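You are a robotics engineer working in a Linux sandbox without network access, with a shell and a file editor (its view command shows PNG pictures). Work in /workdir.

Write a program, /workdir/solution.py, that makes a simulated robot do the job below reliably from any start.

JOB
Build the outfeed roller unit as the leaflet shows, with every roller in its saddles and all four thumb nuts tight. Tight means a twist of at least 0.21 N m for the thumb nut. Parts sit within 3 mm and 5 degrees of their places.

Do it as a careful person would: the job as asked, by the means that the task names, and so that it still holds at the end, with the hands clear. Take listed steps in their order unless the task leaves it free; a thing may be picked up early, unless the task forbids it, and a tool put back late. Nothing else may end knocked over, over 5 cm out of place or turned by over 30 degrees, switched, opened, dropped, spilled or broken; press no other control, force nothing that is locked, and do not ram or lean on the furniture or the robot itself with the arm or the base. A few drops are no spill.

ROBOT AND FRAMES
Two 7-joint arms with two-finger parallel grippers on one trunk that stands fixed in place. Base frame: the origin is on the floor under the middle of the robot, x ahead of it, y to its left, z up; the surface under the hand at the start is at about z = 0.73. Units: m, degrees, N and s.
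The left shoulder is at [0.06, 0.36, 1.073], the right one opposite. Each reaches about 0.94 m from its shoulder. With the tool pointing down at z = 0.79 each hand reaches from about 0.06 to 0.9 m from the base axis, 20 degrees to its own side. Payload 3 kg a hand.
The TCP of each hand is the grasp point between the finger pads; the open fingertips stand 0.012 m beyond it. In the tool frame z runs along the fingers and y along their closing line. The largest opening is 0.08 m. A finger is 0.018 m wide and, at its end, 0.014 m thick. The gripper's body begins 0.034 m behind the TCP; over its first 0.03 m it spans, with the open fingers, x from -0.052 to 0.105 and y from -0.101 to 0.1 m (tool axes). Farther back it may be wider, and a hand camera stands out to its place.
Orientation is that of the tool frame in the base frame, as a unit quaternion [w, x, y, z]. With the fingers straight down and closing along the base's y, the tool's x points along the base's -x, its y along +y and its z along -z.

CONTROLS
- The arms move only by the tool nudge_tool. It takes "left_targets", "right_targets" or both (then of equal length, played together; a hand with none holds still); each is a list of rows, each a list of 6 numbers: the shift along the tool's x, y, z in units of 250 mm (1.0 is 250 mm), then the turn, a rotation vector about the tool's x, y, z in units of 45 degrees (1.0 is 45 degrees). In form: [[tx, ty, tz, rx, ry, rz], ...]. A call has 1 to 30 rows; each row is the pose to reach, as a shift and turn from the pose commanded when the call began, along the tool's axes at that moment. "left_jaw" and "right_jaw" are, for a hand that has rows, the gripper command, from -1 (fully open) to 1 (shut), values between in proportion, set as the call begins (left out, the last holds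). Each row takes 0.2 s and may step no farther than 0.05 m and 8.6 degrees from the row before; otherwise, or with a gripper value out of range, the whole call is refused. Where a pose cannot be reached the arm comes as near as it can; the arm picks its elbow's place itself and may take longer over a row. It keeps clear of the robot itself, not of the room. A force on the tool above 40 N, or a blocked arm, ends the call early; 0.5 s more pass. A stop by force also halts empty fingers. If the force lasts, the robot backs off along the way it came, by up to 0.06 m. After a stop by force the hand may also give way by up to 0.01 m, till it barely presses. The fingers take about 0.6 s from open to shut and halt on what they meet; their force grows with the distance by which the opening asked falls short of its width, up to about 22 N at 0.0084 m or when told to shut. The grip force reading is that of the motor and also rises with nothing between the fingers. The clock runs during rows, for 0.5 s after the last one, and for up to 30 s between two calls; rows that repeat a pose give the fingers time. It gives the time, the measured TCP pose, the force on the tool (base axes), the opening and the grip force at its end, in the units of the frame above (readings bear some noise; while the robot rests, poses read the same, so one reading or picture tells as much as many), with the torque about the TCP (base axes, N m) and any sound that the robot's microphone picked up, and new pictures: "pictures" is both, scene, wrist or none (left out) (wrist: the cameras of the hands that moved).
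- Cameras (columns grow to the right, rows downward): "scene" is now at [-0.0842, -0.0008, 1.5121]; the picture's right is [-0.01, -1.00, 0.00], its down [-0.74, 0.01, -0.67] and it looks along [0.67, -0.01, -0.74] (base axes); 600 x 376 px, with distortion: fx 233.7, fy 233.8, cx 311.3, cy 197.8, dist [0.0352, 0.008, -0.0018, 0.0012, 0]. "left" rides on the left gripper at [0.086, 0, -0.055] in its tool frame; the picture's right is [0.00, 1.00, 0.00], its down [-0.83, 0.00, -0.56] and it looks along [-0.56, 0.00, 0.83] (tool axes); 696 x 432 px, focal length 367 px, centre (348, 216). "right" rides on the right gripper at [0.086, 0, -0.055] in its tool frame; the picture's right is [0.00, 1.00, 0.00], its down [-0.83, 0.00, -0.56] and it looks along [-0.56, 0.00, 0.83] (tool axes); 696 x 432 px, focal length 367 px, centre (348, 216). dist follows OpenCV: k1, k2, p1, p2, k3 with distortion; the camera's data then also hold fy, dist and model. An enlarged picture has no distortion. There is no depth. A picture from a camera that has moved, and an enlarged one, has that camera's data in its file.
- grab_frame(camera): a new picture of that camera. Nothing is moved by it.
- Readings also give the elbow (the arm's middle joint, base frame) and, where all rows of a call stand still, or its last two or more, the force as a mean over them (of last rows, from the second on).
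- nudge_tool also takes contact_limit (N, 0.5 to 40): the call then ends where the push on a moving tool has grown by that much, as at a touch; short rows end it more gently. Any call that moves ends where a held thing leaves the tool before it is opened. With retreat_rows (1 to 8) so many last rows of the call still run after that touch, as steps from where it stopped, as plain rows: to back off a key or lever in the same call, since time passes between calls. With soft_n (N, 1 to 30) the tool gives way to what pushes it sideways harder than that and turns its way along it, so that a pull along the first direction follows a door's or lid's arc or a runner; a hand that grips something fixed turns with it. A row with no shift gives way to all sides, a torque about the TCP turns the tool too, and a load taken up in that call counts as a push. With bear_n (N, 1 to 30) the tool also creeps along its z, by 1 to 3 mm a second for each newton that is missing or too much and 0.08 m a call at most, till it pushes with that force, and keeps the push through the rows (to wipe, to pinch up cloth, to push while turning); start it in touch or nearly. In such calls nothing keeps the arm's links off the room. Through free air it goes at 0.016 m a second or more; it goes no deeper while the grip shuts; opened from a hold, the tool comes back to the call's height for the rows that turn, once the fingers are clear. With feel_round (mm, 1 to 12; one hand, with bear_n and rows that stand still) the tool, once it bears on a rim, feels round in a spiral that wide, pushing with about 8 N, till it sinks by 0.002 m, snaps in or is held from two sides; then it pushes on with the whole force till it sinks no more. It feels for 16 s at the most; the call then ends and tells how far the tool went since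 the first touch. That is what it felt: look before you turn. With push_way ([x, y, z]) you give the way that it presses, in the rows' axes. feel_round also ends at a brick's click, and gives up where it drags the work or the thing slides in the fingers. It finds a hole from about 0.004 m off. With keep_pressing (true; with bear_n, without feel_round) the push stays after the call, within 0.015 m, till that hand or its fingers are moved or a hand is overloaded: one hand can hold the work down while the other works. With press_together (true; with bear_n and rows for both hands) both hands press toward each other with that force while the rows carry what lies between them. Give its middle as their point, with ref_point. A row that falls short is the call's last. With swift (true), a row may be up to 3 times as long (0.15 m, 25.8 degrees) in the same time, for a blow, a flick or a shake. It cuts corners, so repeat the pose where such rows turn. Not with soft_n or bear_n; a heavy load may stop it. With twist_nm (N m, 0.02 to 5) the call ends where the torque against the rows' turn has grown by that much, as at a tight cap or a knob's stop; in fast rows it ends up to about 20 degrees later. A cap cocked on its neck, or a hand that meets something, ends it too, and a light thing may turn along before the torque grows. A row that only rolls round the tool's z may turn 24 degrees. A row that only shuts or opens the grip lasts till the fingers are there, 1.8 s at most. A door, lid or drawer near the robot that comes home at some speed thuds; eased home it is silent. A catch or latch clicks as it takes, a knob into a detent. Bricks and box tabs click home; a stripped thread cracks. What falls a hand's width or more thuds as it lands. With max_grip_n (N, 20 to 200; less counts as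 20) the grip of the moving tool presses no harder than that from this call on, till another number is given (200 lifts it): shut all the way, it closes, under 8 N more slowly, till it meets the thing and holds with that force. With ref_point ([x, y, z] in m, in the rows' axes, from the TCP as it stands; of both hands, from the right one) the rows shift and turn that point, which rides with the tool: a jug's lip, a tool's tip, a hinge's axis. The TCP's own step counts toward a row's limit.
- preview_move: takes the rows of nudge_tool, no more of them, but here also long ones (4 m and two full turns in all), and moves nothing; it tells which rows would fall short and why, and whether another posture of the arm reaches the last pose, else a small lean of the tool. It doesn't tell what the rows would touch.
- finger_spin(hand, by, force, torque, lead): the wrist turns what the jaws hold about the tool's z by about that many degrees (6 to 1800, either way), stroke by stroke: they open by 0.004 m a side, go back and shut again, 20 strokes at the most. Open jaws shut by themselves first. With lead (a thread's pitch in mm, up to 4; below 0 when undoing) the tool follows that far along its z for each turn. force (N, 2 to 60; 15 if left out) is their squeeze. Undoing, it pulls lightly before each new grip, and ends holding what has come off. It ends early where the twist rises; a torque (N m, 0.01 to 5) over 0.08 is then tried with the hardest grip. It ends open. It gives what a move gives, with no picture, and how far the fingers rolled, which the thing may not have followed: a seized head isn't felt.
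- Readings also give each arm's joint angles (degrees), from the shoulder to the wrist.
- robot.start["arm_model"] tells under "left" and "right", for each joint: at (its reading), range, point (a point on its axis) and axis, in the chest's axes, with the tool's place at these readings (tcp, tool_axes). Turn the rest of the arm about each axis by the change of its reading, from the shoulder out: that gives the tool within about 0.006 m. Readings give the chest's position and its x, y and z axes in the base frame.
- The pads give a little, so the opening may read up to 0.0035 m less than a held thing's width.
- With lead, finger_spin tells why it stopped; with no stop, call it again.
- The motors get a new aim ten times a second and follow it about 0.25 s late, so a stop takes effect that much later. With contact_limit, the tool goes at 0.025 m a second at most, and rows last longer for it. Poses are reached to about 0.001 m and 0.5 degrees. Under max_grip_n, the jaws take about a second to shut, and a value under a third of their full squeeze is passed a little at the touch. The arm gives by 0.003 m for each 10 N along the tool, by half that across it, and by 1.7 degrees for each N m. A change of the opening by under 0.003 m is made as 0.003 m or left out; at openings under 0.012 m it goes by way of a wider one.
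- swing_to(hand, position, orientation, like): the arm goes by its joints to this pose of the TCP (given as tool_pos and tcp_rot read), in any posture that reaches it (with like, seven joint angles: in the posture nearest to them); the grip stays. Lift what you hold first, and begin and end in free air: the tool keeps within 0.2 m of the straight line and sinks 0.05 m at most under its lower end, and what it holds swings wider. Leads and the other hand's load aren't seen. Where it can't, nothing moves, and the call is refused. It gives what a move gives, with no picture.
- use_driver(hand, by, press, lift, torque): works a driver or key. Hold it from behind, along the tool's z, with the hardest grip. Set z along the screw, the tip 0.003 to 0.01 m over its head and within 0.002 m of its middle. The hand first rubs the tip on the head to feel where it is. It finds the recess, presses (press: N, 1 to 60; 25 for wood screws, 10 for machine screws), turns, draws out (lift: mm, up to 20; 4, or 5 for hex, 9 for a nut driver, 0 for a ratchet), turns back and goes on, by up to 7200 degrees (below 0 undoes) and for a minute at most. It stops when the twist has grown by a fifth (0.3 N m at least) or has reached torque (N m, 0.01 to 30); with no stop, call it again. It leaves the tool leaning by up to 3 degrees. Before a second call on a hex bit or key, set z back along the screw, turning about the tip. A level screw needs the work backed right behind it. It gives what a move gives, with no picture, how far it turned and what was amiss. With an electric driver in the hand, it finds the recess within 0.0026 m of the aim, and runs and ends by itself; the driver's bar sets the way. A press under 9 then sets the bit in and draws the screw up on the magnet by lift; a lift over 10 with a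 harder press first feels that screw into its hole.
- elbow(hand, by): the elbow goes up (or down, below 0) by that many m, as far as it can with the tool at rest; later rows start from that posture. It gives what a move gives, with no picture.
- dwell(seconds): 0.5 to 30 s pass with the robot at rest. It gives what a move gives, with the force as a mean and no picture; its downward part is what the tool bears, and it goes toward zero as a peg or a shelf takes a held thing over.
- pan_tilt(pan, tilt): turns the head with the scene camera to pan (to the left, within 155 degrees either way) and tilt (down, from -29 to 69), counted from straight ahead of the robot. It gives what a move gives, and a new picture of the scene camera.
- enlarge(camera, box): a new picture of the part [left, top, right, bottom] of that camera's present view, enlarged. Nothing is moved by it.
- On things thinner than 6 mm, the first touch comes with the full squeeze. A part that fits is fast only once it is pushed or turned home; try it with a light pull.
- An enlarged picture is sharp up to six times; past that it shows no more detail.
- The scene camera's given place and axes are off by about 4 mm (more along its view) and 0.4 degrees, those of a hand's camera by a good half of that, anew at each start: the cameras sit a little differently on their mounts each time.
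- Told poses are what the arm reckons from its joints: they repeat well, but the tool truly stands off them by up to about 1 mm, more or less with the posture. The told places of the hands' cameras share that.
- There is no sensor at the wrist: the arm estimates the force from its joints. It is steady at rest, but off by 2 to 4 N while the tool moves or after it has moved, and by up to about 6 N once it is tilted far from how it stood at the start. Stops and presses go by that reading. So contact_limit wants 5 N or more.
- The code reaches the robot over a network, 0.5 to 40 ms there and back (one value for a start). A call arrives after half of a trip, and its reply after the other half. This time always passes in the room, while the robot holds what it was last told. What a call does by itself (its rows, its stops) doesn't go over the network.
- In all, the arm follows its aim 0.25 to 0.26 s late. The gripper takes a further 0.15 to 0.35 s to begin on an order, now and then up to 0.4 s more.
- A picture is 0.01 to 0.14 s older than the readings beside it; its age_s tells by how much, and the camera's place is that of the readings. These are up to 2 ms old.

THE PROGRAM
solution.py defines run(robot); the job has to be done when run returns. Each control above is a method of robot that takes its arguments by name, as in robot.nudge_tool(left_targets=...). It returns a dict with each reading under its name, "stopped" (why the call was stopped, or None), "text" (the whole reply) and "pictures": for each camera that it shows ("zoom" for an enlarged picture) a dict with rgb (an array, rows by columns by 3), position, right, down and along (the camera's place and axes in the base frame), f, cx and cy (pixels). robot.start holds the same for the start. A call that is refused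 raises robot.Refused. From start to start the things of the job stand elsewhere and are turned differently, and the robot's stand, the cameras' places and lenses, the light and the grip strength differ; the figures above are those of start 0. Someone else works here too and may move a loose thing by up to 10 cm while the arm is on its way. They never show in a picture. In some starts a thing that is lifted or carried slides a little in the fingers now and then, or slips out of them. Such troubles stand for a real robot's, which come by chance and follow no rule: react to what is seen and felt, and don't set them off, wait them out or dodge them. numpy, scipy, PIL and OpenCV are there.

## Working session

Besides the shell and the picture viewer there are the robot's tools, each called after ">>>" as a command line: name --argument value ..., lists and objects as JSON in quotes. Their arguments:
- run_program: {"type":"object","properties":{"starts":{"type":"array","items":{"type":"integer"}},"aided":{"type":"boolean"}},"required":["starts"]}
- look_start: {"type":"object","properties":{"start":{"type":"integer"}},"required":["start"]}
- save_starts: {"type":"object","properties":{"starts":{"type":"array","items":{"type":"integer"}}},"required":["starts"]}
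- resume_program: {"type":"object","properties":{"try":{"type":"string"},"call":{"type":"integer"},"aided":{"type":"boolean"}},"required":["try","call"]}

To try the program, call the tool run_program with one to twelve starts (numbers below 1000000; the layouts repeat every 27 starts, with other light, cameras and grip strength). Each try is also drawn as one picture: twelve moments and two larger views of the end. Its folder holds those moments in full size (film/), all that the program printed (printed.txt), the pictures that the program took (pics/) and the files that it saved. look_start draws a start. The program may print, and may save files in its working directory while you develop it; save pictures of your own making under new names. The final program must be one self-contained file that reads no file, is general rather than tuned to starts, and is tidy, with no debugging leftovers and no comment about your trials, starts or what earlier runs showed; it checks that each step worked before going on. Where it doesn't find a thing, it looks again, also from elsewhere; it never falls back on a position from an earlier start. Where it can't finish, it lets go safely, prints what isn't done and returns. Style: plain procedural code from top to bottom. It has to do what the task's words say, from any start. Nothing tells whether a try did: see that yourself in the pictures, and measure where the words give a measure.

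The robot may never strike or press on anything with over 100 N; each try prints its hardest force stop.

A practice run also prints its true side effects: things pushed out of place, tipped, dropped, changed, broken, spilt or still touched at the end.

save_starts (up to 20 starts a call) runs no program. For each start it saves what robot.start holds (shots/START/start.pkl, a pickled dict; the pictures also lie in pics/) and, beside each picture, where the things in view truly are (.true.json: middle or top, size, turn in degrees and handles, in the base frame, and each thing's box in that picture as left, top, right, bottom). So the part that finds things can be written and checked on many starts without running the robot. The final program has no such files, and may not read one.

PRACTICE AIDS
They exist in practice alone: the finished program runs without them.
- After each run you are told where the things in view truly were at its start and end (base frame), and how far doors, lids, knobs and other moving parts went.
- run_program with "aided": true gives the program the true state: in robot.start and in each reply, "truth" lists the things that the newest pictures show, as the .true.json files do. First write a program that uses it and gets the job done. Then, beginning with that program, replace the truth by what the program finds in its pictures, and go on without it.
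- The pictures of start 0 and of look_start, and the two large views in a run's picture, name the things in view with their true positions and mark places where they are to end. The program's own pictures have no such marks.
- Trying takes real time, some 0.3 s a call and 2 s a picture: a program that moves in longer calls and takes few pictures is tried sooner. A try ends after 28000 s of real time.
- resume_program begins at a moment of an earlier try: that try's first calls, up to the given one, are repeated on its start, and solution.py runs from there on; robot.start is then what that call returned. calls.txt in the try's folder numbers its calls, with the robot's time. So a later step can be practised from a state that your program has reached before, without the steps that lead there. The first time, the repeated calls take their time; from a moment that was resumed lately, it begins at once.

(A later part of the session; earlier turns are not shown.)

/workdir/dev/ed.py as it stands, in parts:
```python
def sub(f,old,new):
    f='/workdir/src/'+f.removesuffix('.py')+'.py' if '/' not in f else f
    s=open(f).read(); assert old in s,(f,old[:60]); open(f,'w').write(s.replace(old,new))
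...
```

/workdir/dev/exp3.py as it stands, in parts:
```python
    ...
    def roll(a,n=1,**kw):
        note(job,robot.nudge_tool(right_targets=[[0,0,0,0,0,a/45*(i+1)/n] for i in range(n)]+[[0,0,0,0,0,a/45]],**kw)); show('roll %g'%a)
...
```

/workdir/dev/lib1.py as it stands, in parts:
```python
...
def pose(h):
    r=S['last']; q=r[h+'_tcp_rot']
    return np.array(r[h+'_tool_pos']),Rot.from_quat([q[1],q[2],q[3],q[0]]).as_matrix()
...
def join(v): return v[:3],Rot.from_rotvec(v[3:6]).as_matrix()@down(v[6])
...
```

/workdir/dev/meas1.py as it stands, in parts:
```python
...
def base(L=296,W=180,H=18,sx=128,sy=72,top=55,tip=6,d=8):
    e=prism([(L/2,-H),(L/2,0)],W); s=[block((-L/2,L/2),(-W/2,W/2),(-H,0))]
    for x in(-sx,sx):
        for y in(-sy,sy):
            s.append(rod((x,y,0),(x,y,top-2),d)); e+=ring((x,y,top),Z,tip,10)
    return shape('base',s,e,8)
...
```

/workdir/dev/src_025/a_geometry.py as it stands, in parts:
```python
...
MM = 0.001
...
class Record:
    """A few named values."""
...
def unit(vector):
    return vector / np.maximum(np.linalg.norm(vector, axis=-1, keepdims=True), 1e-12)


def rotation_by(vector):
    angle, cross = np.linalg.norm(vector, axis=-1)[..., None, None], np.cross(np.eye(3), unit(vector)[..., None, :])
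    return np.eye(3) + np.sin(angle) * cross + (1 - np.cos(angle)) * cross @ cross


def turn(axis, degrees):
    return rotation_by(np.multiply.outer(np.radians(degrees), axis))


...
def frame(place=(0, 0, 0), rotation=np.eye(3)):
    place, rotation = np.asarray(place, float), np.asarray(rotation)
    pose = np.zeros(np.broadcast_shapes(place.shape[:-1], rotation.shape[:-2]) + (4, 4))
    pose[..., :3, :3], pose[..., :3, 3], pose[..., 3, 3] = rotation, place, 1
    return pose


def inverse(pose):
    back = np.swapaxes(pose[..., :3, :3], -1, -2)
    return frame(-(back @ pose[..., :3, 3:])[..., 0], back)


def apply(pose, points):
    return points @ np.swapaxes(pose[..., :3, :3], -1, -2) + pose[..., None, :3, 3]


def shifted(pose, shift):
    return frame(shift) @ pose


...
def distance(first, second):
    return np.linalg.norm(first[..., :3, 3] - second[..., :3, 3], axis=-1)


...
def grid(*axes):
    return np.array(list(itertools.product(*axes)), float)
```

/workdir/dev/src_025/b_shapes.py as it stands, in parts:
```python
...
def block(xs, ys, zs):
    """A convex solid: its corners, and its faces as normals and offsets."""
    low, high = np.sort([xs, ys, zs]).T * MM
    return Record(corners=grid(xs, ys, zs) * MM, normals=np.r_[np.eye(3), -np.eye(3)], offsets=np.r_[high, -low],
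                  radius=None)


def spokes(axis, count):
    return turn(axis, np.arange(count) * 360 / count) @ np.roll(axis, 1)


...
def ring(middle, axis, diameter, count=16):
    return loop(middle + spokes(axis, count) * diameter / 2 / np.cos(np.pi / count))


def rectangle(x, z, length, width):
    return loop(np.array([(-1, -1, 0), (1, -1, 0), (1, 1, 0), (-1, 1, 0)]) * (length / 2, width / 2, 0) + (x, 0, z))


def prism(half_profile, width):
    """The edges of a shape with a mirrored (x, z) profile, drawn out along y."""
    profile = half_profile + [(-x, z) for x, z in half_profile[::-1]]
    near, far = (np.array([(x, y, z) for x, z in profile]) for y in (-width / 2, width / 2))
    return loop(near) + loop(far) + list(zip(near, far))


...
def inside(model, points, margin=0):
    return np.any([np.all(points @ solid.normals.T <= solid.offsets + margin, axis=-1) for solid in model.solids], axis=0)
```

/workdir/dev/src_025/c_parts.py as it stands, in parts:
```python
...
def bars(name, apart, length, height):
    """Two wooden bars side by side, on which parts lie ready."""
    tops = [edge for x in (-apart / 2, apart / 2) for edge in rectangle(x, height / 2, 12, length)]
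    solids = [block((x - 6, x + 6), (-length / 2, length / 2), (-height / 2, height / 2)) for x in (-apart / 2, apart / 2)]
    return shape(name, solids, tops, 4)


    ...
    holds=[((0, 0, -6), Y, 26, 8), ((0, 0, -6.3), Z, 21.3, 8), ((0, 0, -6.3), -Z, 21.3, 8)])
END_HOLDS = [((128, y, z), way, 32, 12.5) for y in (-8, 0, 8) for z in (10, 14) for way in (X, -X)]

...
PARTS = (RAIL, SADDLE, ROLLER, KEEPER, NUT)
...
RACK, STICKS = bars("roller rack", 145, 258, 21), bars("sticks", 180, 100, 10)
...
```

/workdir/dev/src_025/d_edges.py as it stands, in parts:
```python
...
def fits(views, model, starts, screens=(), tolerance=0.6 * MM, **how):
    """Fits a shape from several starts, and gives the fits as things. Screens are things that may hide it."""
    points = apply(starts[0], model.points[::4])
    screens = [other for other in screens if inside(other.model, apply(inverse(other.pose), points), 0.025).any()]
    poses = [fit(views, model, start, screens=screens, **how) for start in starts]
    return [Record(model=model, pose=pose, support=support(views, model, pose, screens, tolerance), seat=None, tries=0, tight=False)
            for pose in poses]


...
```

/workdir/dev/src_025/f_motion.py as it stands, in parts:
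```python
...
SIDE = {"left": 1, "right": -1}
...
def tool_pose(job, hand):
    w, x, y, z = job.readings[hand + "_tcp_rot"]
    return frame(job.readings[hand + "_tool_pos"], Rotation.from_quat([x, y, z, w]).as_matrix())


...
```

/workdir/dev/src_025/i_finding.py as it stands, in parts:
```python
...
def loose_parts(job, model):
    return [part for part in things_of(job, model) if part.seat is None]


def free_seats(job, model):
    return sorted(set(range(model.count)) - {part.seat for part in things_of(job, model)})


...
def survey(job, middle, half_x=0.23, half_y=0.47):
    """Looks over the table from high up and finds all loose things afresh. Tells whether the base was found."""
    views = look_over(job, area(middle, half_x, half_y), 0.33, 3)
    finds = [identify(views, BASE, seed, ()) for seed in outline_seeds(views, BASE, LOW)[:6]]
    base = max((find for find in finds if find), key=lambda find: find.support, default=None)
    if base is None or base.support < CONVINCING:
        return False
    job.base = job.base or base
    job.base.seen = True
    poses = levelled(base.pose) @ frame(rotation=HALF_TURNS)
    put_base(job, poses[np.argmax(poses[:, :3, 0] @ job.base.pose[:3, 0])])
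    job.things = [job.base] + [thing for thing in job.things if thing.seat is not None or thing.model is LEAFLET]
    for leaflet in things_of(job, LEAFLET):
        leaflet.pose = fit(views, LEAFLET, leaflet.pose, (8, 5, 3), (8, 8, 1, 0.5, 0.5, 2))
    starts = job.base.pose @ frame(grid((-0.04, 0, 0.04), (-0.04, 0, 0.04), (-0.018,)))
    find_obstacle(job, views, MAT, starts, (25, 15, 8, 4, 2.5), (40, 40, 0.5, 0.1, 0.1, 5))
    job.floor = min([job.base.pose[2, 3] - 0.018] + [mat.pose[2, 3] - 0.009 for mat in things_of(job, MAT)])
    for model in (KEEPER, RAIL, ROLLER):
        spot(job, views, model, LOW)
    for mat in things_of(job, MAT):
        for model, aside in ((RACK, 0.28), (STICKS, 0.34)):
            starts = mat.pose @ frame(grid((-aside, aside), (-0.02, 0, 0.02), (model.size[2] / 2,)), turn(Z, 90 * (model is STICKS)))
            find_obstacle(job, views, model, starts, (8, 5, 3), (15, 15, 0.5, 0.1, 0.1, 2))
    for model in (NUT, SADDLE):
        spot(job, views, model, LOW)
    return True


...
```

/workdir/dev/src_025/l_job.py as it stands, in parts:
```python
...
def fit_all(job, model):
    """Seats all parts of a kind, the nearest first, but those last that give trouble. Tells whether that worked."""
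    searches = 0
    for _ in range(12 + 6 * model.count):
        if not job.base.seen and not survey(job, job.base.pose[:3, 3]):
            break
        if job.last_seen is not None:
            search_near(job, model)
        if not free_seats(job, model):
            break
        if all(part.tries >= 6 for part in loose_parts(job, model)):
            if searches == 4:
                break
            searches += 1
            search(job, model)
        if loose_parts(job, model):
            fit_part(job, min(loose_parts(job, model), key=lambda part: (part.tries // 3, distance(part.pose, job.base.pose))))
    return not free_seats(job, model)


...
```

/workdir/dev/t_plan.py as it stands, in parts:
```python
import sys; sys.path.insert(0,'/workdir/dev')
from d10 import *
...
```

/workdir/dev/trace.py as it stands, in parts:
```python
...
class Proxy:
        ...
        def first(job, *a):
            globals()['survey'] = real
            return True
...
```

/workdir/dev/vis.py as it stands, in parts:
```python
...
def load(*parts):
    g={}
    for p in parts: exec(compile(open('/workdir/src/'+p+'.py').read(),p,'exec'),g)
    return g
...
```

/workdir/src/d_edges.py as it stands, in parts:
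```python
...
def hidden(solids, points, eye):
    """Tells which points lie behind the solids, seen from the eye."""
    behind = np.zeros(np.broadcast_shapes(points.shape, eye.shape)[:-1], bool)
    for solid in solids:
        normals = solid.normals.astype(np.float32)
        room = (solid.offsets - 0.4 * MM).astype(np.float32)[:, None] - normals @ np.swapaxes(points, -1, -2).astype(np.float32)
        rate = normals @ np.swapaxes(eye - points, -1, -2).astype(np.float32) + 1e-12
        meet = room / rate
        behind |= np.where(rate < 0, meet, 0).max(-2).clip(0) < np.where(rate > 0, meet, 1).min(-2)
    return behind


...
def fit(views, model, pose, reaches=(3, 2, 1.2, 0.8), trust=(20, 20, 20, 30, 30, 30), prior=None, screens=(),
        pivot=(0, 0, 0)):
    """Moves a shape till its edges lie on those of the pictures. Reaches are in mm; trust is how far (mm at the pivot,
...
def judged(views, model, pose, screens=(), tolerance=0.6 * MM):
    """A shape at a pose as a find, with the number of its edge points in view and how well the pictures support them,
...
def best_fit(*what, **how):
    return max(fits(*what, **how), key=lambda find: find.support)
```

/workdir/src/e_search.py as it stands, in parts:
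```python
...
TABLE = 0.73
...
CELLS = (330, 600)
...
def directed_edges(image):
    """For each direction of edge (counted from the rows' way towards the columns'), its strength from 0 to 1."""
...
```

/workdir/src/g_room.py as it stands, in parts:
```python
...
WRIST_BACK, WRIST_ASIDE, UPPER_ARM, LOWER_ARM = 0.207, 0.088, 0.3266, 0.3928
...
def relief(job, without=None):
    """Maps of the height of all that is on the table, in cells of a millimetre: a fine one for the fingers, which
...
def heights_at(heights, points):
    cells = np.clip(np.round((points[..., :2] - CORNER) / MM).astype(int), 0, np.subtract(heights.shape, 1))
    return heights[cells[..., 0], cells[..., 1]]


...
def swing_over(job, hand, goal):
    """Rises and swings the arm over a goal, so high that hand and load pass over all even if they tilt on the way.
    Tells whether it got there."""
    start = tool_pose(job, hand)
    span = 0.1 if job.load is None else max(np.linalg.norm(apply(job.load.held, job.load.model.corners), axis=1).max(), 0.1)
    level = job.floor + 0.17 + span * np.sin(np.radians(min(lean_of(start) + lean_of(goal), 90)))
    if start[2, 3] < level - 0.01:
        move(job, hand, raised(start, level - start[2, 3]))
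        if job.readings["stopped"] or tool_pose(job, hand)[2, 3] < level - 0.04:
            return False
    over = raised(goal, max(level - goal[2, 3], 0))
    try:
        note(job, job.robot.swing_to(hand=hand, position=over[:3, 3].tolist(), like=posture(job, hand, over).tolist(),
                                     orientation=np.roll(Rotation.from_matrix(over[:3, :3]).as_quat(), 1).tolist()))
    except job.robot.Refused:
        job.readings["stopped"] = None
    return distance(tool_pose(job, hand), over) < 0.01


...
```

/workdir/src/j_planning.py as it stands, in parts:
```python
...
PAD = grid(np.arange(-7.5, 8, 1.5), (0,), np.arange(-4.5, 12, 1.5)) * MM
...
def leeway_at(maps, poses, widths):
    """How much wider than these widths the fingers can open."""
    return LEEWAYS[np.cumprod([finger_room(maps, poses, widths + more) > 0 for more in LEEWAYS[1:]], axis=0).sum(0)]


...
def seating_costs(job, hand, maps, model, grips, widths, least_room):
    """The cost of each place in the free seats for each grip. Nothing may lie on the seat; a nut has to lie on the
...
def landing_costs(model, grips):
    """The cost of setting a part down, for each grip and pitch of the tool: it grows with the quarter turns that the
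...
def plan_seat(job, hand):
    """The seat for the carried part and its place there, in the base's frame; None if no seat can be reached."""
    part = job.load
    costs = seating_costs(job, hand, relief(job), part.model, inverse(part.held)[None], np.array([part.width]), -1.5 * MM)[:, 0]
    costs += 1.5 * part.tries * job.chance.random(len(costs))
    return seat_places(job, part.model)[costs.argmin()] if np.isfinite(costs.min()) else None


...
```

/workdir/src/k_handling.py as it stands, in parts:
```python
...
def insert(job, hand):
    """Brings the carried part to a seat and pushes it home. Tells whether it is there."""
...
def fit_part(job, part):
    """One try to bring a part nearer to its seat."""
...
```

```bash
cd /workdir && grep -nE '^.{121,}$' src/*.py; cat > /tmp/unused.py <<'EOF'
import ast,glob,collections
src=''.join(open(f).read() for f in sorted(glob.glob('/workdir/src/*.py')))
t=ast.parse(src); loads=collections.Counter(n.id for n in ast.walk(t) if isinstance(n,ast.Name) and isinstance(n.ctx,ast.Load))
for n in t.body:
    names=[n.name] if isinstance(n,(ast.FunctionDef,ast.ClassDef)) else [x.id for a in getattr(n,'targets',[]) for x in ast.walk(a) if isinstance(x,ast.Name)]
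    for k in names:
        if not loads[k]: print('unused',k)
for f in ast.walk(t):
    if isinstance(f,ast.FunctionDef):
        L={n.id for n in ast.walk(f) if isinstance(n,ast.Name) and isinstance(n.ctx,ast.Load)}
        S={n.id for n in ast.walk(f) if isinstance(n,ast.Name) and isinstance(n.ctx,ast.Store)}|{a.arg for a in f.args.args}
        if S-L-{'_'}: print(f.name,S-L-{'_'})
EOF
python3 /tmp/unused.py
```

```text
src/b_shapes.py:76:    return np.any([np.all(points @ solid.normals.T <= solid.offsets + margin, axis=-1) for solid in model.solids], axis=0)
src/c_parts.py:24:    solids = [block((x - 6, x + 6), (-length / 2, length / 2), (-height / 2, height / 2)) for x in (-apart / 2, apart / 2)]
src/c_parts.py:68:    prism([(143.7, -3.7), (143.7, 3.7)], 21.9) + [edge for x in (-128, 128) for edge in ring((x, 0, 3.7), Z, 9.5, 10)], 4,
src/c_parts.py:71:    symmetries=HALF_TURNS, seats=frame(grid((0,), (-74, 74), (38,)) * MM), entry=17 * MM, holds=[((-62, 0, 0), Y, 22, 10)])
src/d_edges.py:52:        room = (solid.offsets - 0.4 * MM).astype(np.float32)[:, None] - normals @ np.swapaxes(points, -1, -2).astype(np.float32)
src/d_edges.py:118:    return points, normals, np.sum(normals * (points - view.eye), axis=1), strength[best], abs(tangents @ pose[:3, 0]) > 0.9
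src/d_edges.py:137:        change, worth = np.zeros(6), strength ** 2 / max(np.sum(strength ** 2) / (12 * len(views)), 1) / (0.5 * reach) ** 2
src/d_edges.py:163:    """Tells whether this one view bears a part out: a long one along its sides, a small one by edges of all directions."""
src/d_edges.py:173:    return [judged(views, model, fit(views, model, start, screens=screens, **how), screens, tolerance) for start in starts]
src/e_search.py:91:    """Places just over a surface at which several views show a compact patch of a small part's tint, the likeliest first."""
src/e_search.py:98:        around = np.sort([np.roll(tint, np.round(1.1 * size * out[:2]).astype(int), (0, 1)) for out in spokes(Z, 16)], axis=0)
src/e_search.py:102:    lowest, highest = (cv2.resize(level, CELLS[::-1], interpolation=cv2.INTER_NEAREST) for level in (maps.fine, maps.coarse))
src/e_search.py:135:        window = cv2.warpAffine(view.levels[level], np.c_[np.eye(2), -low], (wide, high), borderMode=cv2.BORDER_REPLICATE)
src/e_search.py:136:        strength = np.array([cv2.GaussianBlur(cv2.dilate(edges, np.ones((2, 2))), (3, 3), 0) for edges in directed_edges(window)])
src/e_search.py:141:    return [shifted(poses[i], shifts[scores[i].argmax()]) for i in np.argsort(-scores.max(1))[:6]] if np.ndim(scores) else []
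src/f_motion.py:48:    return np.c_[relative[:, :3, 3] / 0.25, Rotation.from_matrix(relative[:, :3, :3]).as_rotvec(degrees=True) / 45].tolist()
src/g_room.py:8:PALM = np.r_[grid((-21, -7, 7, 21), np.linspace(-98, 98, 15), (-34,)), grid((-30, 30), np.linspace(-98, 98, 15), (-50, -90)),
src/g_room.py:45:    possible = ((stretch < UPPER_ARM + LOWER_ARM - 2 * MM) & (stretch > 0.27) & (roll < 148) & (bend > -25) & (lean < 56)
src/g_room.py:51:    """An upright pose, tipped by up to 3 degrees towards the nearer shoulder if it lies at the very end of its reach."""
src/g_room.py:54:    return frame(pose[:3, 3], rotation_by(np.cross(unit(out), Z) * np.clip(excess / WRIST_BACK, 0, 0.052)) @ pose[:3, :3])
src/g_room.py:118:    span = 0.1 if job.load is None else max(np.linalg.norm(apply(job.load.held, job.load.model.corners), axis=1).max(), 0.1)
src/g_room.py:134:    """Takes an arm to its place of rest. Where no swing leads there, it lifts its elbow and goes a part of the way straight."""
src/h_looking.py:11:              np.r_[grid((-11, 11), half + np.array([5, 17]), (-5,)), grid((-13, 13), half + np.array([11, 30]), (-25, -34))]]
src/i_finding.py:103:    flat = best_fit(views, part.model, [squared(found.pose)], others, reaches=(1.5, 1, 0.7), trust=(5, 5, 5, 0.1, 0.1, 10))
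src/i_finding.py:137:    return np.r_[middle[:2], TABLE + 0.015] + grid(np.linspace(-half_x, half_x, 9), np.linspace(-half_y, half_y, 19), (0,))
src/i_finding.py:181:            starts = mat.pose @ frame(grid((-aside, aside), (-0.02, 0, 0.02), (model.size[2] / 2,)), turn(Z, 90 * (model is STICKS)))
src/j_planning.py:12:    """The ways to hold a part: tool poses in its frame, the widths held, and costs that grow as less of the pads bears."""
src/j_planning.py:18:        bearing = np.min([inside(model, apply(grips, PAD + side * (width / 2 - 1.5) * MM * Y)).mean(-1) for side in (-1, 1)], axis=0)
src/j_planning.py:92:    onward = np.minimum(seating_costs(job, hand, relief(job, part), model, grips[usable], widths[usable], 0.3 * MM).min(0),
src/j_planning.py:98:                   opening=widths[best] + leeway_at(near, pose, widths[best]), cost=total.min() + 0.3 * (hand != job.hand))]
src/j_planning.py:117:    costs = seating_costs(job, hand, relief(job), part.model, inverse(part.held)[None], np.array([part.width]), -1.5 * MM)[:, 0]
src/j_planning.py:136:        level = heights_at(cv2.dilate(maps.fine, square), body).max(1) - heights_at(cv2.erode(maps.fine, square), body).min(1)
src/k_handling.py:29:    found = best_fit(views, part.model, [part.held], trust=(0.4, 0.2, 0.4, 0.3, 2 if part.model.outline else 1, 0.15), **how)
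src/k_handling.py:120:    seen = best_fit([view], RAIL, [rail.pose], others_than(job, rail), reaches=(1.5, 1, 0.7), trust=(0.6, 0.6, 0.2, 0.1, 0.1, 0.2))
src/k_handling.py:144:    """Lowers a strip just onto its studs and seeks those that it misses, for pushed on with one end caught it would jam.
src/k_handling.py:175:    """Carries the part over a place in the unit, looking from the side and from there. Gives the seat as seen, or None."""
src/l_job.py:8:    job = Record(robot=robot, readings=dict(start), things=[], tried=[], base=None, load=None, last_seen=None, floor=TABLE,
src/l_job.py:9:                 hand="right", chance=np.random.default_rng(0), shoulders={}, mounts={}, corrections={}, shots={}, lenses={})
src/l_job.py:34:            fit_part(job, min(loose_parts(job, model), key=lambda part: (part.tries // 3, distance(part.pose, job.base.pose))))
src/l_job.py:64:    missing = [f"{len(free_seats(job, model))} x {model.name} not in place" for model in PARTS if free_seats(job, model)]
unused run
```

```bash
cd /workdir && cp -r src dev/src_028 && cat > /tmp/e1.py <<'EOF'
import sys; sys.path.insert(0,'/workdir/dev')
from ed import *
s=open('/workdir/src/a_geometry.py').read().lstrip('\n')
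open('/workdir/src/a_geometry.py','w').write('''"""Builds the outfeed roller unit: side rails, saddles, rollers, keeper strips and thumb nuts, in the leaflet's order.

The parts are found by fitting their known shapes to the edges in the hand cameras' pictures. Each one is measured again
before it is taken, while it is carried, and after it is let go; one that has moved or dropped is sought anew.
"""
'''+s)
sub('b_shapes','''    return np.any([np.all(points @ solid.normals.T <= solid.offsets + margin, axis=-1) for solid in model.solids], axis=0)''',
'''    within = [np.all(points @ solid.normals.T <= solid.offsets + margin, axis=-1) for solid in model.solids]
    return np.any(within, axis=0)''')
sub('c_parts','''    tops = [edge for x in (-apart / 2, apart / 2) for edge in rectangle(x, height / 2, 12, length)]
    solids = [block((x - 6, x + 6), (-length / 2, length / 2), (-height / 2, height / 2)) for x in (-apart / 2, apart / 2)]
''','''    middles = (-apart / 2, apart / 2)
    tops = [edge for x in middles for edge in rectangle(x, height / 2, 12, length)]
    solids = [block((x - 6, x + 6), (-length / 2, length / 2), (-height / 2, height / 2)) for x in middles]
''')
sub('c_parts','''    prism([(143.7, -3.7), (143.7, 3.7)], 21.9) + [edge for x in (-128, 128) for edge in ring((x, 0, 3.7), Z, 9.5, 10)], 4,
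''','''    prism([(143.7, -3.7), (143.7, 3.7)], 21.9)
    + [edge for x in (-128, 128) for edge in ring((x, 0, 3.7), Z, 9.5, 10)], 4,
''')
sub('c_parts','''entry=17 * MM, holds=[((-62''','''entry=17 * MM,
    holds=[((-62''')
sub('c_parts','''END_HOLDS = [''','''
# A rail that is hemmed in can still be pinched by an end, to lay it somewhere else.
END_HOLDS = [''')
sub('d_edges','''    for solid in solids:
        normals = solid.normals.astype(np.float32)
        room = (solid.offsets - 0.4 * MM).astype(np.float32)[:, None] - normals @ np.swapaxes(points, -1, -2).astype(np.float32)
        rate = normals @ np.swapaxes(eye - points, -1, -2).astype(np.float32) + 1e-12
''','''    starts, rays = (np.swapaxes(vectors, -1, -2).astype(np.float32) for vectors in (points, eye - points))
    for solid in solids:
        normals = solid.normals.astype(np.float32)
        room = (solid.offsets - 0.4 * MM).astype(np.float32)[:, None] - normals @ starts
        rate = normals @ rays + 1e-12
''')
sub('d_edges','''    return points, normals, np.sum(normals * (points - view.eye), axis=1), strength[best], abs(tangents @ pose[:3, 0]) > 0.9
''','''    lengthwise = abs(tangents @ pose[:3, 0]) > 0.9
    return points, normals, np.sum(normals * (points - view.eye), axis=1), strength[best], lengthwise
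''')
sub('d_edges','''        change, worth = np.zeros(6), strength ** 2 / max(np.sum(strength ** 2) / (12 * len(views)), 1) / (0.5 * reach) ** 2
''','''        worth = strength ** 2 / max(np.sum(strength ** 2) / (12 * len(views)), 1) / (0.5 * reach) ** 2
        change = np.zeros(6)
''')
sub('d_edges','''"""Tells whether this one view bears a part out: a long one along its sides, a small one by edges of all directions."""''',
'''"""Tells whether one view bears a part out: a long one along its sides, a small one by edges of all directions."""''')
sub('d_edges','''    return [judged(views, model, fit(views, model, start, screens=screens, **how), screens, tolerance) for start in starts]
''','''    poses = [fit(views, model, start, screens=screens, **how) for start in starts]
    return [judged(views, model, pose, screens, tolerance) for pose in poses]
''')
sub('e_search','''"""Places just over a surface at which several views show a compact patch of a small part's tint, the likeliest first."""''',
'''"""Places just over a surface where several views show a patch of a small part's tint, the likeliest first."""''')
sub('e_search','''        around = np.sort([np.roll(tint, np.round(1.1 * size * out[:2]).astype(int), (0, 1)) for out in spokes(Z, 16)], axis=0)
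''','''        steps = np.round(1.1 * size * spokes(Z, 16)[:, :2]).astype(int)
        around = np.sort([np.roll(tint, step, (0, 1)) for step in steps], axis=0)
''')
sub('e_search','''    lowest, highest = (cv2.resize(level, CELLS[::-1], interpolation=cv2.INTER_NEAREST) for level in (maps.fine, maps.coarse))
''','''    lowest, highest = (cv2.resize(level, CELLS[::-1], interpolation=cv2.INTER_NEAREST)
                       for level in (maps.fine, maps.coarse))
''')
sub('e_search','''        window = cv2.warpAffine(view.levels[level], np.c_[np.eye(2), -low], (wide, high), borderMode=cv2.BORDER_REPLICATE)
        strength = np.array([cv2.GaussianBlur(cv2.dilate(edges, np.ones((2, 2))), (3, 3), 0) for edges in directed_edges(window)])
''','''        window = cv2.warpAffine(view.levels[level], np.c_[np.eye(2), -low], (wide, high),
                                borderMode=cv2.BORDER_REPLICATE)
        strength = np.array([cv2.GaussianBlur(cv2.dilate(edges, np.ones((2, 2))), (3, 3), 0)
                             for edges in directed_edges(window)])
''')
sub('e_search','''    return [shifted(poses[i], shifts[scores[i].argmax()]) for i in np.argsort(-scores.max(1))[:6]] if np.ndim(scores) else []
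''','''    if not np.ndim(scores):
        return []
    return [shifted(poses[i], shifts[scores[i].argmax()]) for i in np.argsort(-scores.max(1))[:6]]
''')
sub('f_motion','''    return np.c_[relative[:, :3, 3] / 0.25, Rotation.from_matrix(relative[:, :3, :3]).as_rotvec(degrees=True) / 45].tolist()
''','''    twists = Rotation.from_matrix(relative[:, :3, :3]).as_rotvec(degrees=True)
    return np.c_[relative[:, :3, 3] / 0.25, twists / 45].tolist()
''')
sub('g_room','''(-34,)), grid((-30, 30), np.linspace(-98, 98, 15), (-50, -90)),
''','''(-34,)),
             grid((-30, 30), np.linspace(-98, 98, 15), (-50, -90)),
''')
sub('g_room','''& (bend > -25) & (lean < 56)
                & (SIDE''','''& (bend > -25)
                & (lean < 56) & (SIDE''')
sub('g_room','''"""An upright pose, tipped by up to 3 degrees towards the nearer shoulder if it lies at the very end of its reach."""''',
'''"""An upright pose, tipped by up to 3 degrees towards the nearer shoulder if it is at the very end of reach."""''')
sub('g_room','''    return frame(pose[:3, 3], rotation_by(np.cross(unit(out), Z) * np.clip(excess / WRIST_BACK, 0, 0.052)) @ pose[:3, :3])
''','''    tip = rotation_by(np.cross(unit(out), Z) * np.clip(excess / WRIST_BACK, 0, 0.052))
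    return frame(pose[:3, 3], tip @ pose[:3, :3])
''')
sub('g_room','''    start = tool_pose(job, hand)
    span = 0.1 if job.load is None else max(np.linalg.norm(apply(job.load.held, job.load.model.corners), axis=1).max(), 0.1)
''','''    start, span = tool_pose(job, hand), 0.1
    if job.load is not None:
        span = max(np.linalg.norm(apply(job.load.held, job.load.model.corners), axis=1).max(), span)
''')
sub('g_room','''"""Takes an arm to its place of rest. Where no swing leads there, it lifts its elbow and goes a part of the way straight."""''',
'''"""Takes an arm to its place of rest. Where no swing leads there, it lifts its elbow and begins the way straight."""''')
sub('h_looking','''(-5,)), grid((-13, 13), half + np.array([11, 30]), (-25, -34))]]''','''(-5,)),
                    grid((-13, 13), half + np.array([11, 30]), (-25, -34))]]''')
sub('i_finding','''others, reaches=(1.5, 1, 0.7), trust=(5, 5, 5, 0.1, 0.1, 10))''','''others, reaches=(1.5, 1, 0.7),
                    trust=(5, 5, 5, 0.1, 0.1, 10))''')
sub('i_finding','''    return np.r_[middle[:2], TABLE + 0.015] + grid(np.linspace(-half_x, half_x, 9), np.linspace(-half_y, half_y, 19), (0,))
''','''    """Points spread over a rectangle of the table."""
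    return grid(np.linspace(-half_x, half_x, 9), np.linspace(-half_y, half_y, 19), (0.015,)) + np.r_[middle[:2], TABLE]
''')
sub('i_finding','''        for model, aside in ((RACK, 0.28), (STICKS, 0.34)):
            starts = mat.pose @ frame(grid((-aside, aside), (-0.02, 0, 0.02), (model.size[2] / 2,)), turn(Z, 90 * (model is STICKS)))
''','''        for model, aside, yaw in ((RACK, 0.28, 0), (STICKS, 0.34, 90)):
            starts = mat.pose @ frame(grid((-aside, aside), (-0.02, 0, 0.02), (model.size[2] / 2,)), turn(Z, yaw))
''')
sub('j_planning','''"""The ways to hold a part: tool poses in its frame, the widths held, and costs that grow as less of the pads bears."""''',
'''"""The ways to hold a part: tool poses in its frame, the widths held, and costs that grow as less pad bears."""''')
sub('j_planning','''        bearing = np.min([inside(model, apply(grips, PAD + side * (width / 2 - 1.5) * MM * Y)).mean(-1) for side in (-1, 1)], axis=0)
''','''        pads = [apply(grips, PAD + side * (width / 2 - 1.5) * MM * Y) for side in (-1, 1)]
        bearing = np.min([inside(model, pad).mean(-1) for pad in pads], axis=0)
''')
sub('j_planning','''    onward = np.minimum(seating_costs(job, hand, relief(job, part), model, grips[usable], widths[usable], 0.3 * MM).min(0),
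                        7 + landing_costs(model, grips[usable]).min(1))
''','''    seating = seating_costs(job, hand, relief(job, part), model, grips[usable], widths[usable], 0.3 * MM)
    onward = np.minimum(seating.min(0), 7 + landing_costs(model, grips[usable]).min(1))
''')
sub('j_planning','''leeway_at(near, pose, widths[best]), cost=total.min()''','''leeway_at(near, pose, widths[best]),
                   cost=total.min()''')
sub('j_planning','''    part = job.load
    costs = seating_costs(job, hand, relief(job), part.model, inverse(part.held)[None], np.array([part.width]), -1.5 * MM)[:, 0]
''','''    part, grips = job.load, inverse(job.load.held)[None]
    costs = seating_costs(job, hand, relief(job), part.model, grips, np.array([part.width]), -1.5 * MM)[:, 0]
''')
sub('j_planning','''        level = heights_at(cv2.dilate(maps.fine, square), body).max(1) - heights_at(cv2.erode(maps.fine, square), body).min(1)
        costs += cost * (level > bump * MM)
''','''        highest, lowest = (heights_at(spread(maps.fine, square), body) for spread in (cv2.dilate, cv2.erode))
        costs += cost * (highest.max(1) - lowest.min(1) > bump * MM)
''')
sub('k_handling','''    found = best_fit(views, part.model, [part.held], trust=(0.4, 0.2, 0.4, 0.3, 2 if part.model.outline else 1, 0.15), **how)
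''','''    sag = 2 if part.model.outline else 1
    found = best_fit(views, part.model, [part.held], trust=(0.4, 0.2, 0.4, 0.3, sag, 0.15), **how)
''')
sub('k_handling','''reaches=(1.5, 1, 0.7), trust=(0.6, 0.6, 0.2, 0.1, 0.1, 0.2))''','''reaches=(1.5, 1, 0.7),
                    trust=(0.6, 0.6, 0.2, 0.1, 0.1, 0.2))''')
sub('k_handling','''    """Lowers a strip just onto its studs and seeks those that it misses, for pushed on with one end caught it would jam.
    Tells whether both are in."""''','''    """Lowers a strip just onto its studs and seeks those that it misses, for pushed on with one end caught it would
    jam. Tells whether both are in."""''')
sub('k_handling','''"""Carries the part over a place in the unit, looking from the side and from there. Gives the seat as seen, or None."""''',
'''"""Carries the part over a place in the unit, and looks from beside and there. Gives the seat as seen, or None."""''')
sub('l_job','''    job = Record(robot=robot, readings=dict(start), things=[], tried=[], base=None, load=None, last_seen=None, floor=TABLE,
                 hand="right", chance=np.random.default_rng(0), shoulders={}, mounts={}, corrections={}, shots={}, lenses={})
''','''    job = Record(robot=robot, readings=dict(start), hand="right", chance=np.random.default_rng(0),
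                 things=[], base=None, floor=TABLE, load=None, last_seen=None, tried=[],
                 shoulders={}, mounts={}, corrections={}, shots={}, lenses={})
''')
sub('l_job','''        if loose_parts(job, model):
            fit_part(job, min(loose_parts(job, model), key=lambda part: (part.tries // 3, distance(part.pose, job.base.pose))))
''','''        parts = loose_parts(job, model)
        if parts:
            fit_part(job, min(parts, key=lambda part: (part.tries // 3, distance(part.pose, job.base.pose))))
''')
sub('l_job','''    missing = [f"{len(free_seats(job, model))} x {model.name} not in place" for model in PARTS if free_seats(job, model)]
''','''    counts = {model.name: len(free_seats(job, model)) for model in PARTS}
    missing = [f"{count} x {name} not in place" for name, count in counts.items() if count]
''')
EOF
python3 /tmp/e1.py; grep -nE '^.{121,}$' src/*.py; python3 /tmp/unused.py; python3 dev/mk.py; ./py dev/t_survey.py 0 | cut -c1-250; ./py dev/t_plan.py 0 2 | cut -c1-1500
```

```text
unused run
start 0 3+28s floor 0.7291 leaf 0.82 [314 -38 104] bas 75 | sid 71 76 | sad 75 73 80 64 78 65 72 71 | rol 74 67 68 65 | kee 77 78 | thu 70 74 74 74 | 
start 0 13s rai:l c5 w26+17 l15/15 | rai:l c2 w26+25 l0/0 | sad:l c2 w24+25 l2/0 | sad:l c2 w24+25 l1/0 | sad:l c2 w24+25 l1/0 | sad:l c8 w24+25 l30/30 | sad:r c5 w16+25 l0/0 | sad:r c5 w16+25 l1/0 | sad:r c5 w16+17 l1/0 | sad:l c5 w16+25 l1/0 | rol:l c2 w36+25 l0/0 | rol:l c2 w36+25 l0/0 | rol:l c2 w36+25 l0/0 | rol:l c2 w36+25 l8/7 | str:r c2 w22+25 l1/0 | str:r c2 w22+25 l1/0 | nut:r c2 w29+25 l4/0 | nut:r c12 w29+25 l21 REST l10 drop12 up0 [ -91 -239  -11] | nut:r c2 w29+25 l0/0 | nut:r c2 w29+25 l3/0 | nut:r c11 w29+25 l18 REST l6 drop16 up0 [-116 -226  -11] | nut:l c3 w29+25 l0/0
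start 2 21s rai:l c10 w32+25 l15 REST l23 drop8 up0 [-23   0  17] | rai:l c2 w26+25 l0/0 | rai:l c3 w26+25 l7/7 | sad:l c5 w24+11 l29/0 | sad:r c6 w24+25 l24/23 | sad:r c5 w24+25 l15/15 | sad:r c5 w16+25 l8/22 | sad:r c16 w24+25 l22 REST l48 drop19 up0 [-114 -218   -8] | sad:r c5 w16+25 l0/0 | sad:r c9 w24+25 l23/22 | sad:l c5 w16+25 l1/0 | sad:r c39 w24+17 l30 REST l12 drop10 up90 [-109 -237  -11] | sad:l c16 w24+25 l37 REST l33 drop20 up0 [-142 -242   -8] | sad:r c7 w16+25 l23/23 | rol:l c2 w36+25 l0/0 | rol:l c2 w36+25 l7/0 | rol:l c2 w36+25 l1/0 | rol:l c2 w36+25 l1/0 | str:r c2 w22+25 l1/0 | str:r c6 w22+25 l15/15 | nut:r c12 w29+25 l16 REST l12 drop3 up0 [-101 -224  -11] | nut:r c2 w29+25 l0/0 | nut:r c31 w29+25 l27 REST l27 drop5 up90 [-146 -288   -4] | nut:l c15 w29+25 l45 REST l24 drop21 up0 [-102  297  -11] | nut:l c2 w29+25 l0/0 | nut:r c4 w29+25 l2/0 | nut:r c10 w29+25 l1/0
```

>>> run_program --starts '[54,55,56,58,59,60,61,62,63,65,66,67]' --aided true

```text
start 54: the simulator could not run this start; take another

start 55: the simulator could not run this start; take another

start 56: the simulator could not run this start; take another

start 58: the program ran to its end; ended at 1684 s after 711 calls; force stops 0; side effects: none; picture: runs/029_start58/film.png
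truly, at the start (base frame, m): side rail middle [0.409, 0.08, 0.756], turned -95.0 degrees; keeper strip middle [0.56, -0.252, 0.753], turned 0.0 degrees; side rail middle [0.704, -0.005, 0.756], turned -89.0 degrees; keeper strip middle [0.56, -0.307, 0.753], turned 0.0 degrees; nylon saddle middle [0.592, -0.198, 0.75], turned 50.0 degrees; nylon saddle middle [0.432, -0.21, 0.75], turned 116.0 degrees; nylon saddle middle [0.361, -0.11, 0.741], turned -110.0 degrees; nylon saddle middle [0.51, -0.179, 0.75], turned -20.0 degrees; nylon saddle middle [0.485, -0.131, 0.75], turned -168.0 degrees; nylon saddle middle [0.366, -0.183, 0.741], turned -86.0 degrees; nylon saddle middle [0.59, -0.115, 0.75], turned -43.0 degrees; nylon saddle middle [0.731, -0.272, 0.75], turned 54.0 degrees; steel roller middle [0.435, 0.341, 0.759], turned 0.0 degrees; steel roller middle [0.505, 0.341, 0.759], turned 0.0 degrees; steel roller middle [0.575, 0.341, 0.759], turned 0.0 degrees; steel roller middle [0.703, 0.386, 0.757], turned 84.0 degrees
truly, at the end (base frame, m): side rail middle [0.642, 0.057, 0.774], turned -89.0 degrees; keeper strip middle [0.494, 0.055, 0.795], turned 91.0 degrees; side rail middle [0.493, 0.054, 0.774], turned -89.0 degrees; keeper strip middle [0.642, 0.057, 0.795], turned 91.0 degrees; nylon saddle middle [0.493, 0.023, 0.78], turned -89.0 degrees; nylon saddle middle [0.493, 0.085, 0.78], turned -89.0 degrees; nylon saddle middle [0.492, 0.147, 0.78], turned 91.0 degrees; steel roller middle [0.567, 0.024, 0.785], turned 91.0 degrees; steel roller middle [0.568, 0.148, 0.785], turned 91.0 degrees; steel roller middle [0.568, -0.037, 0.785], turned 91.0 degrees; steel roller middle [0.566, 0.086, 0.785], turned 91.0 degrees; thumb nut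 middle [0.495, -0.073, 0.807], turned -59.0 degrees; thumb nut middle [0.492, 0.183, 0.807], turned -156.0 degrees; thumb nut middle [0.64, 0.185, 0.807], turned 151.0 degrees; thumb nut middle [0.643, -0.071, 0.807], turned -138.0 degrees; folded grey t-shirt middle [0.559, 0.696, 0.759], turned -89.0 degrees

start 59: the program ran to its end; ended at 2247 s after 916 calls; force stops 0; side effects: none; picture: runs/029_start59/film.png
truly, at the start (base frame, m): side rail middle [0.518, 0.054, 0.756], turned -89.0 degrees; keeper strip middle [0.66, -0.252, 0.753], turned 0.0 degrees; side rail middle [0.805, 0.06, 0.756], turned -90.0 degrees; keeper strip middle [0.66, -0.307, 0.753], turned 0.0 degrees; nylon saddle middle [0.462, -0.31, 0.738], turned -62.0 degrees; nylon saddle middle [0.522, -0.157, 0.75], turned 51.0 degrees; nylon saddle middle [0.466, -0.07, 0.745], turned -24.0 degrees; nylon saddle middle [0.853, -0.073, 0.745], turned 174.0 degrees; nylon saddle middle [0.6, -0.359, 0.738], turned -127.0 degrees; nylon saddle middle [0.455, -0.251, 0.738], turned -60.0 degrees; nylon saddle middle [0.86, -0.17, 0.742], turned 79.0 degrees; nylon saddle middle [0.729, -0.155, 0.75], turned -132.0 degrees; steel roller middle [0.535, 0.341, 0.759], turned 0.0 degrees; steel roller middle [0.605, 0.341, 0.759], turned 0.0 degrees; steel roller middle [0.813, 0.359, 0.757], turned 166.0 degrees; steel roller middle [0.745, 0.341, 0.759], turned 0.0 degrees
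truly, at the end (base frame, m): side rail middle [0.737, 0.059, 0.774], turned -90.0 degrees; keeper strip middle [0.737, 0.059, 0.795], turned 90.0 degrees; side rail middle [0.589, 0.059, 0.774], turned -90.0 degrees; keeper strip middle [0.59, 0.06, 0.795], turned 90.0 degrees; nylon saddle middle [0.59, -0.034, 0.78], turned -90.0 degrees; nylon saddle middle [0.589, 0.152, 0.78], turned -90.0 degrees; nylon saddle middle [0.737, 0.152, 0.78], turned 90.0 degrees; nylon saddle middle [0.737, -0.033, 0.78], turned -90.0 degrees; nylon saddle middle [0.589, 0.09, 0.78], turned -90.0 degrees; steel roller middle [0.663, -0.034, 0.785], turned 90.0 degrees; steel roller middle [0.664, 0.029, 0.785], turned 90.0 degrees; steel roller middle [0.663, 0.091, 0.785], turned -90.0 degrees; steel roller middle [0.664, 0.152, 0.785], turned 90.0 degrees; thumb nut middle [0.737, 0.188, 0.807], turned -80.0 degrees; thumb nut middle [0.589, 0.187, 0.807], turned 56.0 degrees; thumb nut middle [0.589, -0.069, 0.807], turned 89.0 degrees

start 60: the program ran to its end; ended at 1981 s after 889 calls; force stops 0; side effects: none; picture: runs/029_start60/film.png
truly, at the start (base frame, m): side rail middle [0.481, 0.11, 0.756], turned -90.0 degrees; keeper strip middle [0.61, -0.202, 0.753], turned 0.0 degrees; side rail middle [0.755, 0.11, 0.756], turned -90.0 degrees; keeper strip middle [0.61, -0.257, 0.753], turned 0.0 degrees; nylon saddle middle [0.48, -0.123, 0.75], turned -94.0 degrees; nylon saddle middle [0.434, 0.007, 0.75], turned -73.0 degrees; nylon saddle middle [0.789, -0.111, 0.75], turned 15.0 degrees; nylon saddle middle [0.652, -0.142, 0.75], turned -84.0 degrees; nylon saddle middle [0.802, 0.131, 0.745], turned -7.0 degrees; nylon saddle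 middle [0.419, -0.151, 0.745], turned -9.0 degrees; nylon saddle middle [0.602, -0.071, 0.75], turned 98.0 degrees; nylon saddle middle [0.555, -0.309, 0.738], turned 176.0 degrees; steel roller middle [0.485, 0.391, 0.759], turned 0.0 degrees; steel roller middle [0.555, 0.391, 0.759], turned 0.0 degrees; steel roller middle [0.625, 0.391, 0.759], turned 0.0 degrees; steel roller middle [0.774, 0.435, 0.757], turned -14.0 degrees
truly, at the end (base frame, m): side rail middle [0.536, 0.108, 0.774], turned -90.0 degrees; keeper strip middle [0.535, 0.108, 0.795], turned -90.0 degrees; side rail middle [0.684, 0.109, 0.774], turned -90.0 degrees; keeper strip middle [0.683, 0.109, 0.795], turned 90.0 degrees; nylon saddle middle [0.536, 0.201, 0.78], turned -90.0 degrees; nylon saddle middle [0.536, 0.139, 0.78], turned -90.0 degrees; nylon saddle middle [0.684, 0.016, 0.78], turned 90.0 degrees; nylon saddle middle [0.684, 0.139, 0.78], turned 90.0 degrees; nylon saddle middle [0.536, 0.077, 0.78], turned -90.0 degrees; nylon saddle middle [0.684, 0.201, 0.78], turned 90.0 degrees; nylon saddle middle [0.684, 0.078, 0.78], turned 90.0 degrees; steel roller middle [0.61, 0.201, 0.785], turned 90.0 degrees; steel roller middle [0.61, 0.139, 0.785], turned 90.0 degrees; steel roller middle [0.61, 0.015, 0.785], turned 90.0 degrees; steel roller middle [0.61, 0.077, 0.785], turned 90.0 degrees; thumb nut middle [0.537, -0.019, 0.807], turned -85.0 degrees

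start 61: the program ran to its end; ended at 2224 s after 917 calls; force stops 0; side effects: none; picture: runs/029_start61/film.png
truly, at the start (base frame, m): side rail middle [0.531, 0.06, 0.756], turned -90.0 degrees; keeper strip middle [0.66, -0.252, 0.753], turned 0.0 degrees; side rail middle [0.805, 0.06, 0.756], turned -90.0 degrees; keeper strip middle [0.66, -0.307, 0.753], turned 0.0 degrees; nylon saddle middle [0.612, -0.177, 0.75], turned -28.0 degrees; nylon saddle middle [0.562, -0.126, 0.75], turned 167.0 degrees; nylon saddle middle [0.465, -0.107, 0.741], turned 24.0 degrees; nylon saddle middle [0.861, -0.063, 0.738], turned -63.0 degrees; nylon saddle middle [0.521, -0.134, 0.75], turned 57.0 degrees; nylon saddle middle [0.752, -0.183, 0.75], turned 170.0 degrees; nylon saddle middle [0.548, -0.212, 0.75], turned 22.0 degrees; nylon saddle middle [0.67, -0.138, 0.75], turned 109.0 degrees; steel roller middle [0.535, 0.341, 0.759], turned 0.0 degrees; steel roller middle [0.605, 0.341, 0.759], turned 0.0 degrees; steel roller middle [0.675, 0.341, 0.759], turned 0.0 degrees; steel roller middle [0.795, 0.347, 0.757], turned 109.0 degrees
truly, at the end (base frame, m): side rail middle [0.738, 0.057, 0.774], turned -90.0 degrees; keeper strip middle [0.59, 0.058, 0.795], turned 90.0 degrees; side rail middle [0.589, 0.058, 0.774], turned -90.0 degrees; keeper strip middle [0.737, 0.057, 0.795], turned 90.0 degrees; nylon saddle middle [0.589, 0.026, 0.78], turned -90.0 degrees; nylon saddle middle [0.59, 0.15, 0.78], turned 90.0 degrees; nylon saddle middle [0.59, 0.089, 0.78], turned 90.0 degrees; nylon saddle middle [0.589, -0.036, 0.78], turned -90.0 degrees; nylon saddle middle [0.737, -0.036, 0.78], turned 90.0 degrees; steel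 roller middle [0.662, -0.036, 0.785], turned 90.0 degrees; steel roller middle [0.663, 0.088, 0.785], turned 90.0 degrees; steel roller middle [0.662, 0.025, 0.785], turned 90.0 degrees; steel roller middle [0.663, 0.15, 0.785], turned -90.0 degrees; thumb nut middle [0.591, 0.186, 0.807], turned -173.0 degrees; thumb nut middle [0.739, 0.186, 0.807], turned -99.0 degrees; thumb nut middle [0.589, -0.07, 0.807], turned 36.0 degrees

start 62: the simulator could not run this start; take another

start 63: the simulator could not run this start; take another

start 65: the program ran to its end; ended at 1905 s after 878 calls; force stops 0; side effects: none; picture: runs/029_start65/film.png
truly, at the start (base frame, m): side rail middle [0.481, 0.06, 0.756], turned -90.0 degrees; keeper strip middle [0.61, -0.252, 0.753], turned 0.0 degrees; side rail middle [0.755, 0.06, 0.756], turned -90.0 degrees; keeper strip middle [0.61, -0.307, 0.753], turned 0.0 degrees; nylon saddle middle [0.628, -0.358, 0.741], turned -60.0 degrees; nylon saddle middle [0.657, -0.215, 0.75], turned 94.0 degrees; nylon saddle middle [0.62, -0.206, 0.75], turned -4.0 degrees; nylon saddle middle [0.416, -0.174, 0.745], turned 5.0 degrees; nylon saddle middle [0.464, -0.214, 0.75], turned 55.0 degrees; nylon saddle middle [0.58, -0.116, 0.75], turned 150.0 degrees; nylon saddle middle [0.706, -0.357, 0.738], turned -152.0 degrees; nylon saddle middle [0.654, -0.134, 0.75], turned -4.0 degrees; steel roller middle [0.485, 0.341, 0.759], turned 0.0 degrees; steel roller middle [0.555, 0.341, 0.759], turned 0.0 degrees; steel roller middle [0.625, 0.341, 0.759], turned 0.0 degrees; steel roller middle [0.746, 0.341, 0.757], turned 179.0 degrees
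truly, at the end (base frame, m): side rail middle [0.686, 0.058, 0.774], turned -90.0 degrees; keeper strip middle [0.686, 0.058, 0.795], turned 90.0 degrees; side rail middle [0.538, 0.057, 0.774], turned 90.0 degrees; keeper strip middle [0.538, 0.057, 0.795], turned 90.0 degrees; nylon saddle middle [0.538, 0.149, 0.78], turned 90.0 degrees; nylon saddle middle [0.687, -0.035, 0.78], turned 90.0 degrees; nylon saddle middle [0.538, 0.088, 0.78], turned 91.0 degrees; nylon saddle middle [0.686, 0.027, 0.78], turned 90.0 degrees; nylon saddle middle [0.686, 0.089, 0.78], turned 90.0 degrees; nylon saddle middle [0.686, 0.151, 0.78], turned 90.0 degrees; nylon saddle middle [0.538, 0.026, 0.78], turned 91.0 degrees; steel roller middle [0.613, -0.036, 0.785], turned 91.0 degrees; steel roller middle [0.612, 0.088, 0.785], turned 91.0 degrees; steel roller middle [0.612, 0.15, 0.785], turned 90.0 degrees; steel roller middle [0.612, 0.026, 0.785], turned -89.0 degrees; thumb nut middle [0.538, 0.186, 0.807], turned 0.0 degrees

start 66: the simulator could not run this start; take another

start 67: the program ran to its end; ended at 1915 s after 873 calls; force stops 0; side effects: none; picture: runs/029_start67/film.png
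truly, at the start (base frame, m): side rail middle [0.531, 0.06, 0.756], turned -90.0 degrees; keeper strip middle [0.66, -0.252, 0.753], turned 0.0 degrees; side rail middle [0.839, 0.215, 0.756], turned 95.0 degrees; keeper strip middle [0.66, -0.307, 0.753], turned 0.0 degrees; nylon saddle middle [0.678, -0.355, 0.741], turned 84.0 degrees; nylon saddle middle [0.47, -0.261, 0.746], turned -145.0 degrees; nylon saddle middle [0.492, 0.17, 0.75], turned 110.0 degrees; nylon saddle middle [0.671, -0.136, 0.75], turned -75.0 degrees; nylon saddle middle [0.465, 0.048, 0.745], turned 17.0 degrees; nylon saddle middle [0.855, -0.044, 0.741], turned 91.0 degrees; nylon saddle middle [0.465, -0.034, 0.741], turned 135.0 degrees; nylon saddle middle [0.822, -0.102, 0.75], turned 86.0 degrees; steel roller middle [0.535, 0.341, 0.759], turned 0.0 degrees; steel roller middle [0.605, 0.341, 0.759], turned 0.0 degrees; steel roller middle [0.675, 0.341, 0.759], turned 0.0 degrees; steel roller middle [0.745, 0.341, 0.759], turned 0.0 degrees
truly, at the end (base frame, m): side rail middle [0.59, 0.057, 0.774], turned -90.0 degrees; keeper strip middle [0.59, 0.058, 0.795], turned 90.0 degrees; side rail middle [0.738, 0.058, 0.774], turned 90.0 degrees; keeper strip middle [0.738, 0.058, 0.795], turned 90.0 degrees; nylon saddle middle [0.739, 0.151, 0.78], turned 90.0 degrees; nylon saddle middle [0.738, 0.027, 0.78], turned 90.0 degrees; nylon saddle middle [0.738, 0.089, 0.78], turned 90.0 degrees; nylon saddle middle [0.59, -0.036, 0.78], turned 90.0 degrees; nylon saddle middle [0.739, -0.035, 0.78], turned 90.0 degrees; steel roller middle [0.664, 0.088, 0.785], turned -89.0 degrees; steel roller middle [0.664, 0.151, 0.785], turned 90.0 degrees; steel roller middle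 [0.665, -0.036, 0.785], turned 90.0 degrees; steel roller middle [0.665, 0.027, 0.785], turned -90.0 degrees; thumb nut middle [0.59, 0.186, 0.807], turned -70.0 degrees; thumb nut middle [0.739, -0.07, 0.807], turned -130.0 degrees; thumb nut middle [0.591, -0.07, 0.807], turned -144.0 degrees
```

```bash
cd /workdir; ls -d runs/029*; for s in 54 55 56 62 63 66; do ls runs/029_start$s 2>/dev/null | tr '\n' ' '; tail -3 runs/029_start$s/printed.txt 2>/dev/null | cut -c1-200; done; free -m; df -h /workdir /tmp | cat; dmesg 2>/dev/null | tail -5; cat /sys/fs/cgroup/memory.events /sys/fs/cgroup/memory.max /sys/fs/cgroup/memory.peak 2>/dev/null
```

```text
runs/029_start54
runs/029_start55
runs/029_start56
runs/029_start58
runs/029_start59
runs/029_start60
runs/029_start61
runs/029_start62
runs/029_start63
runs/029_start65
runs/029_start66
runs/029_start67
pics printed.txt solution.py pics printed.txt solution.py pics printed.txt solution.py pics printed.txt solution.py pics printed.txt solution.py pics printed.txt solution.py                total        used        free      shared  buff/cache   available
Mem:            3984         385        3400          13         446        3599
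Swap:              0           0           0
Filesystem      Size  Used Avail Use% Mounted on
/dev/vda        252G  8.5G   73G  11% /
/dev/vda        252G  8.5G   73G  11% /
```

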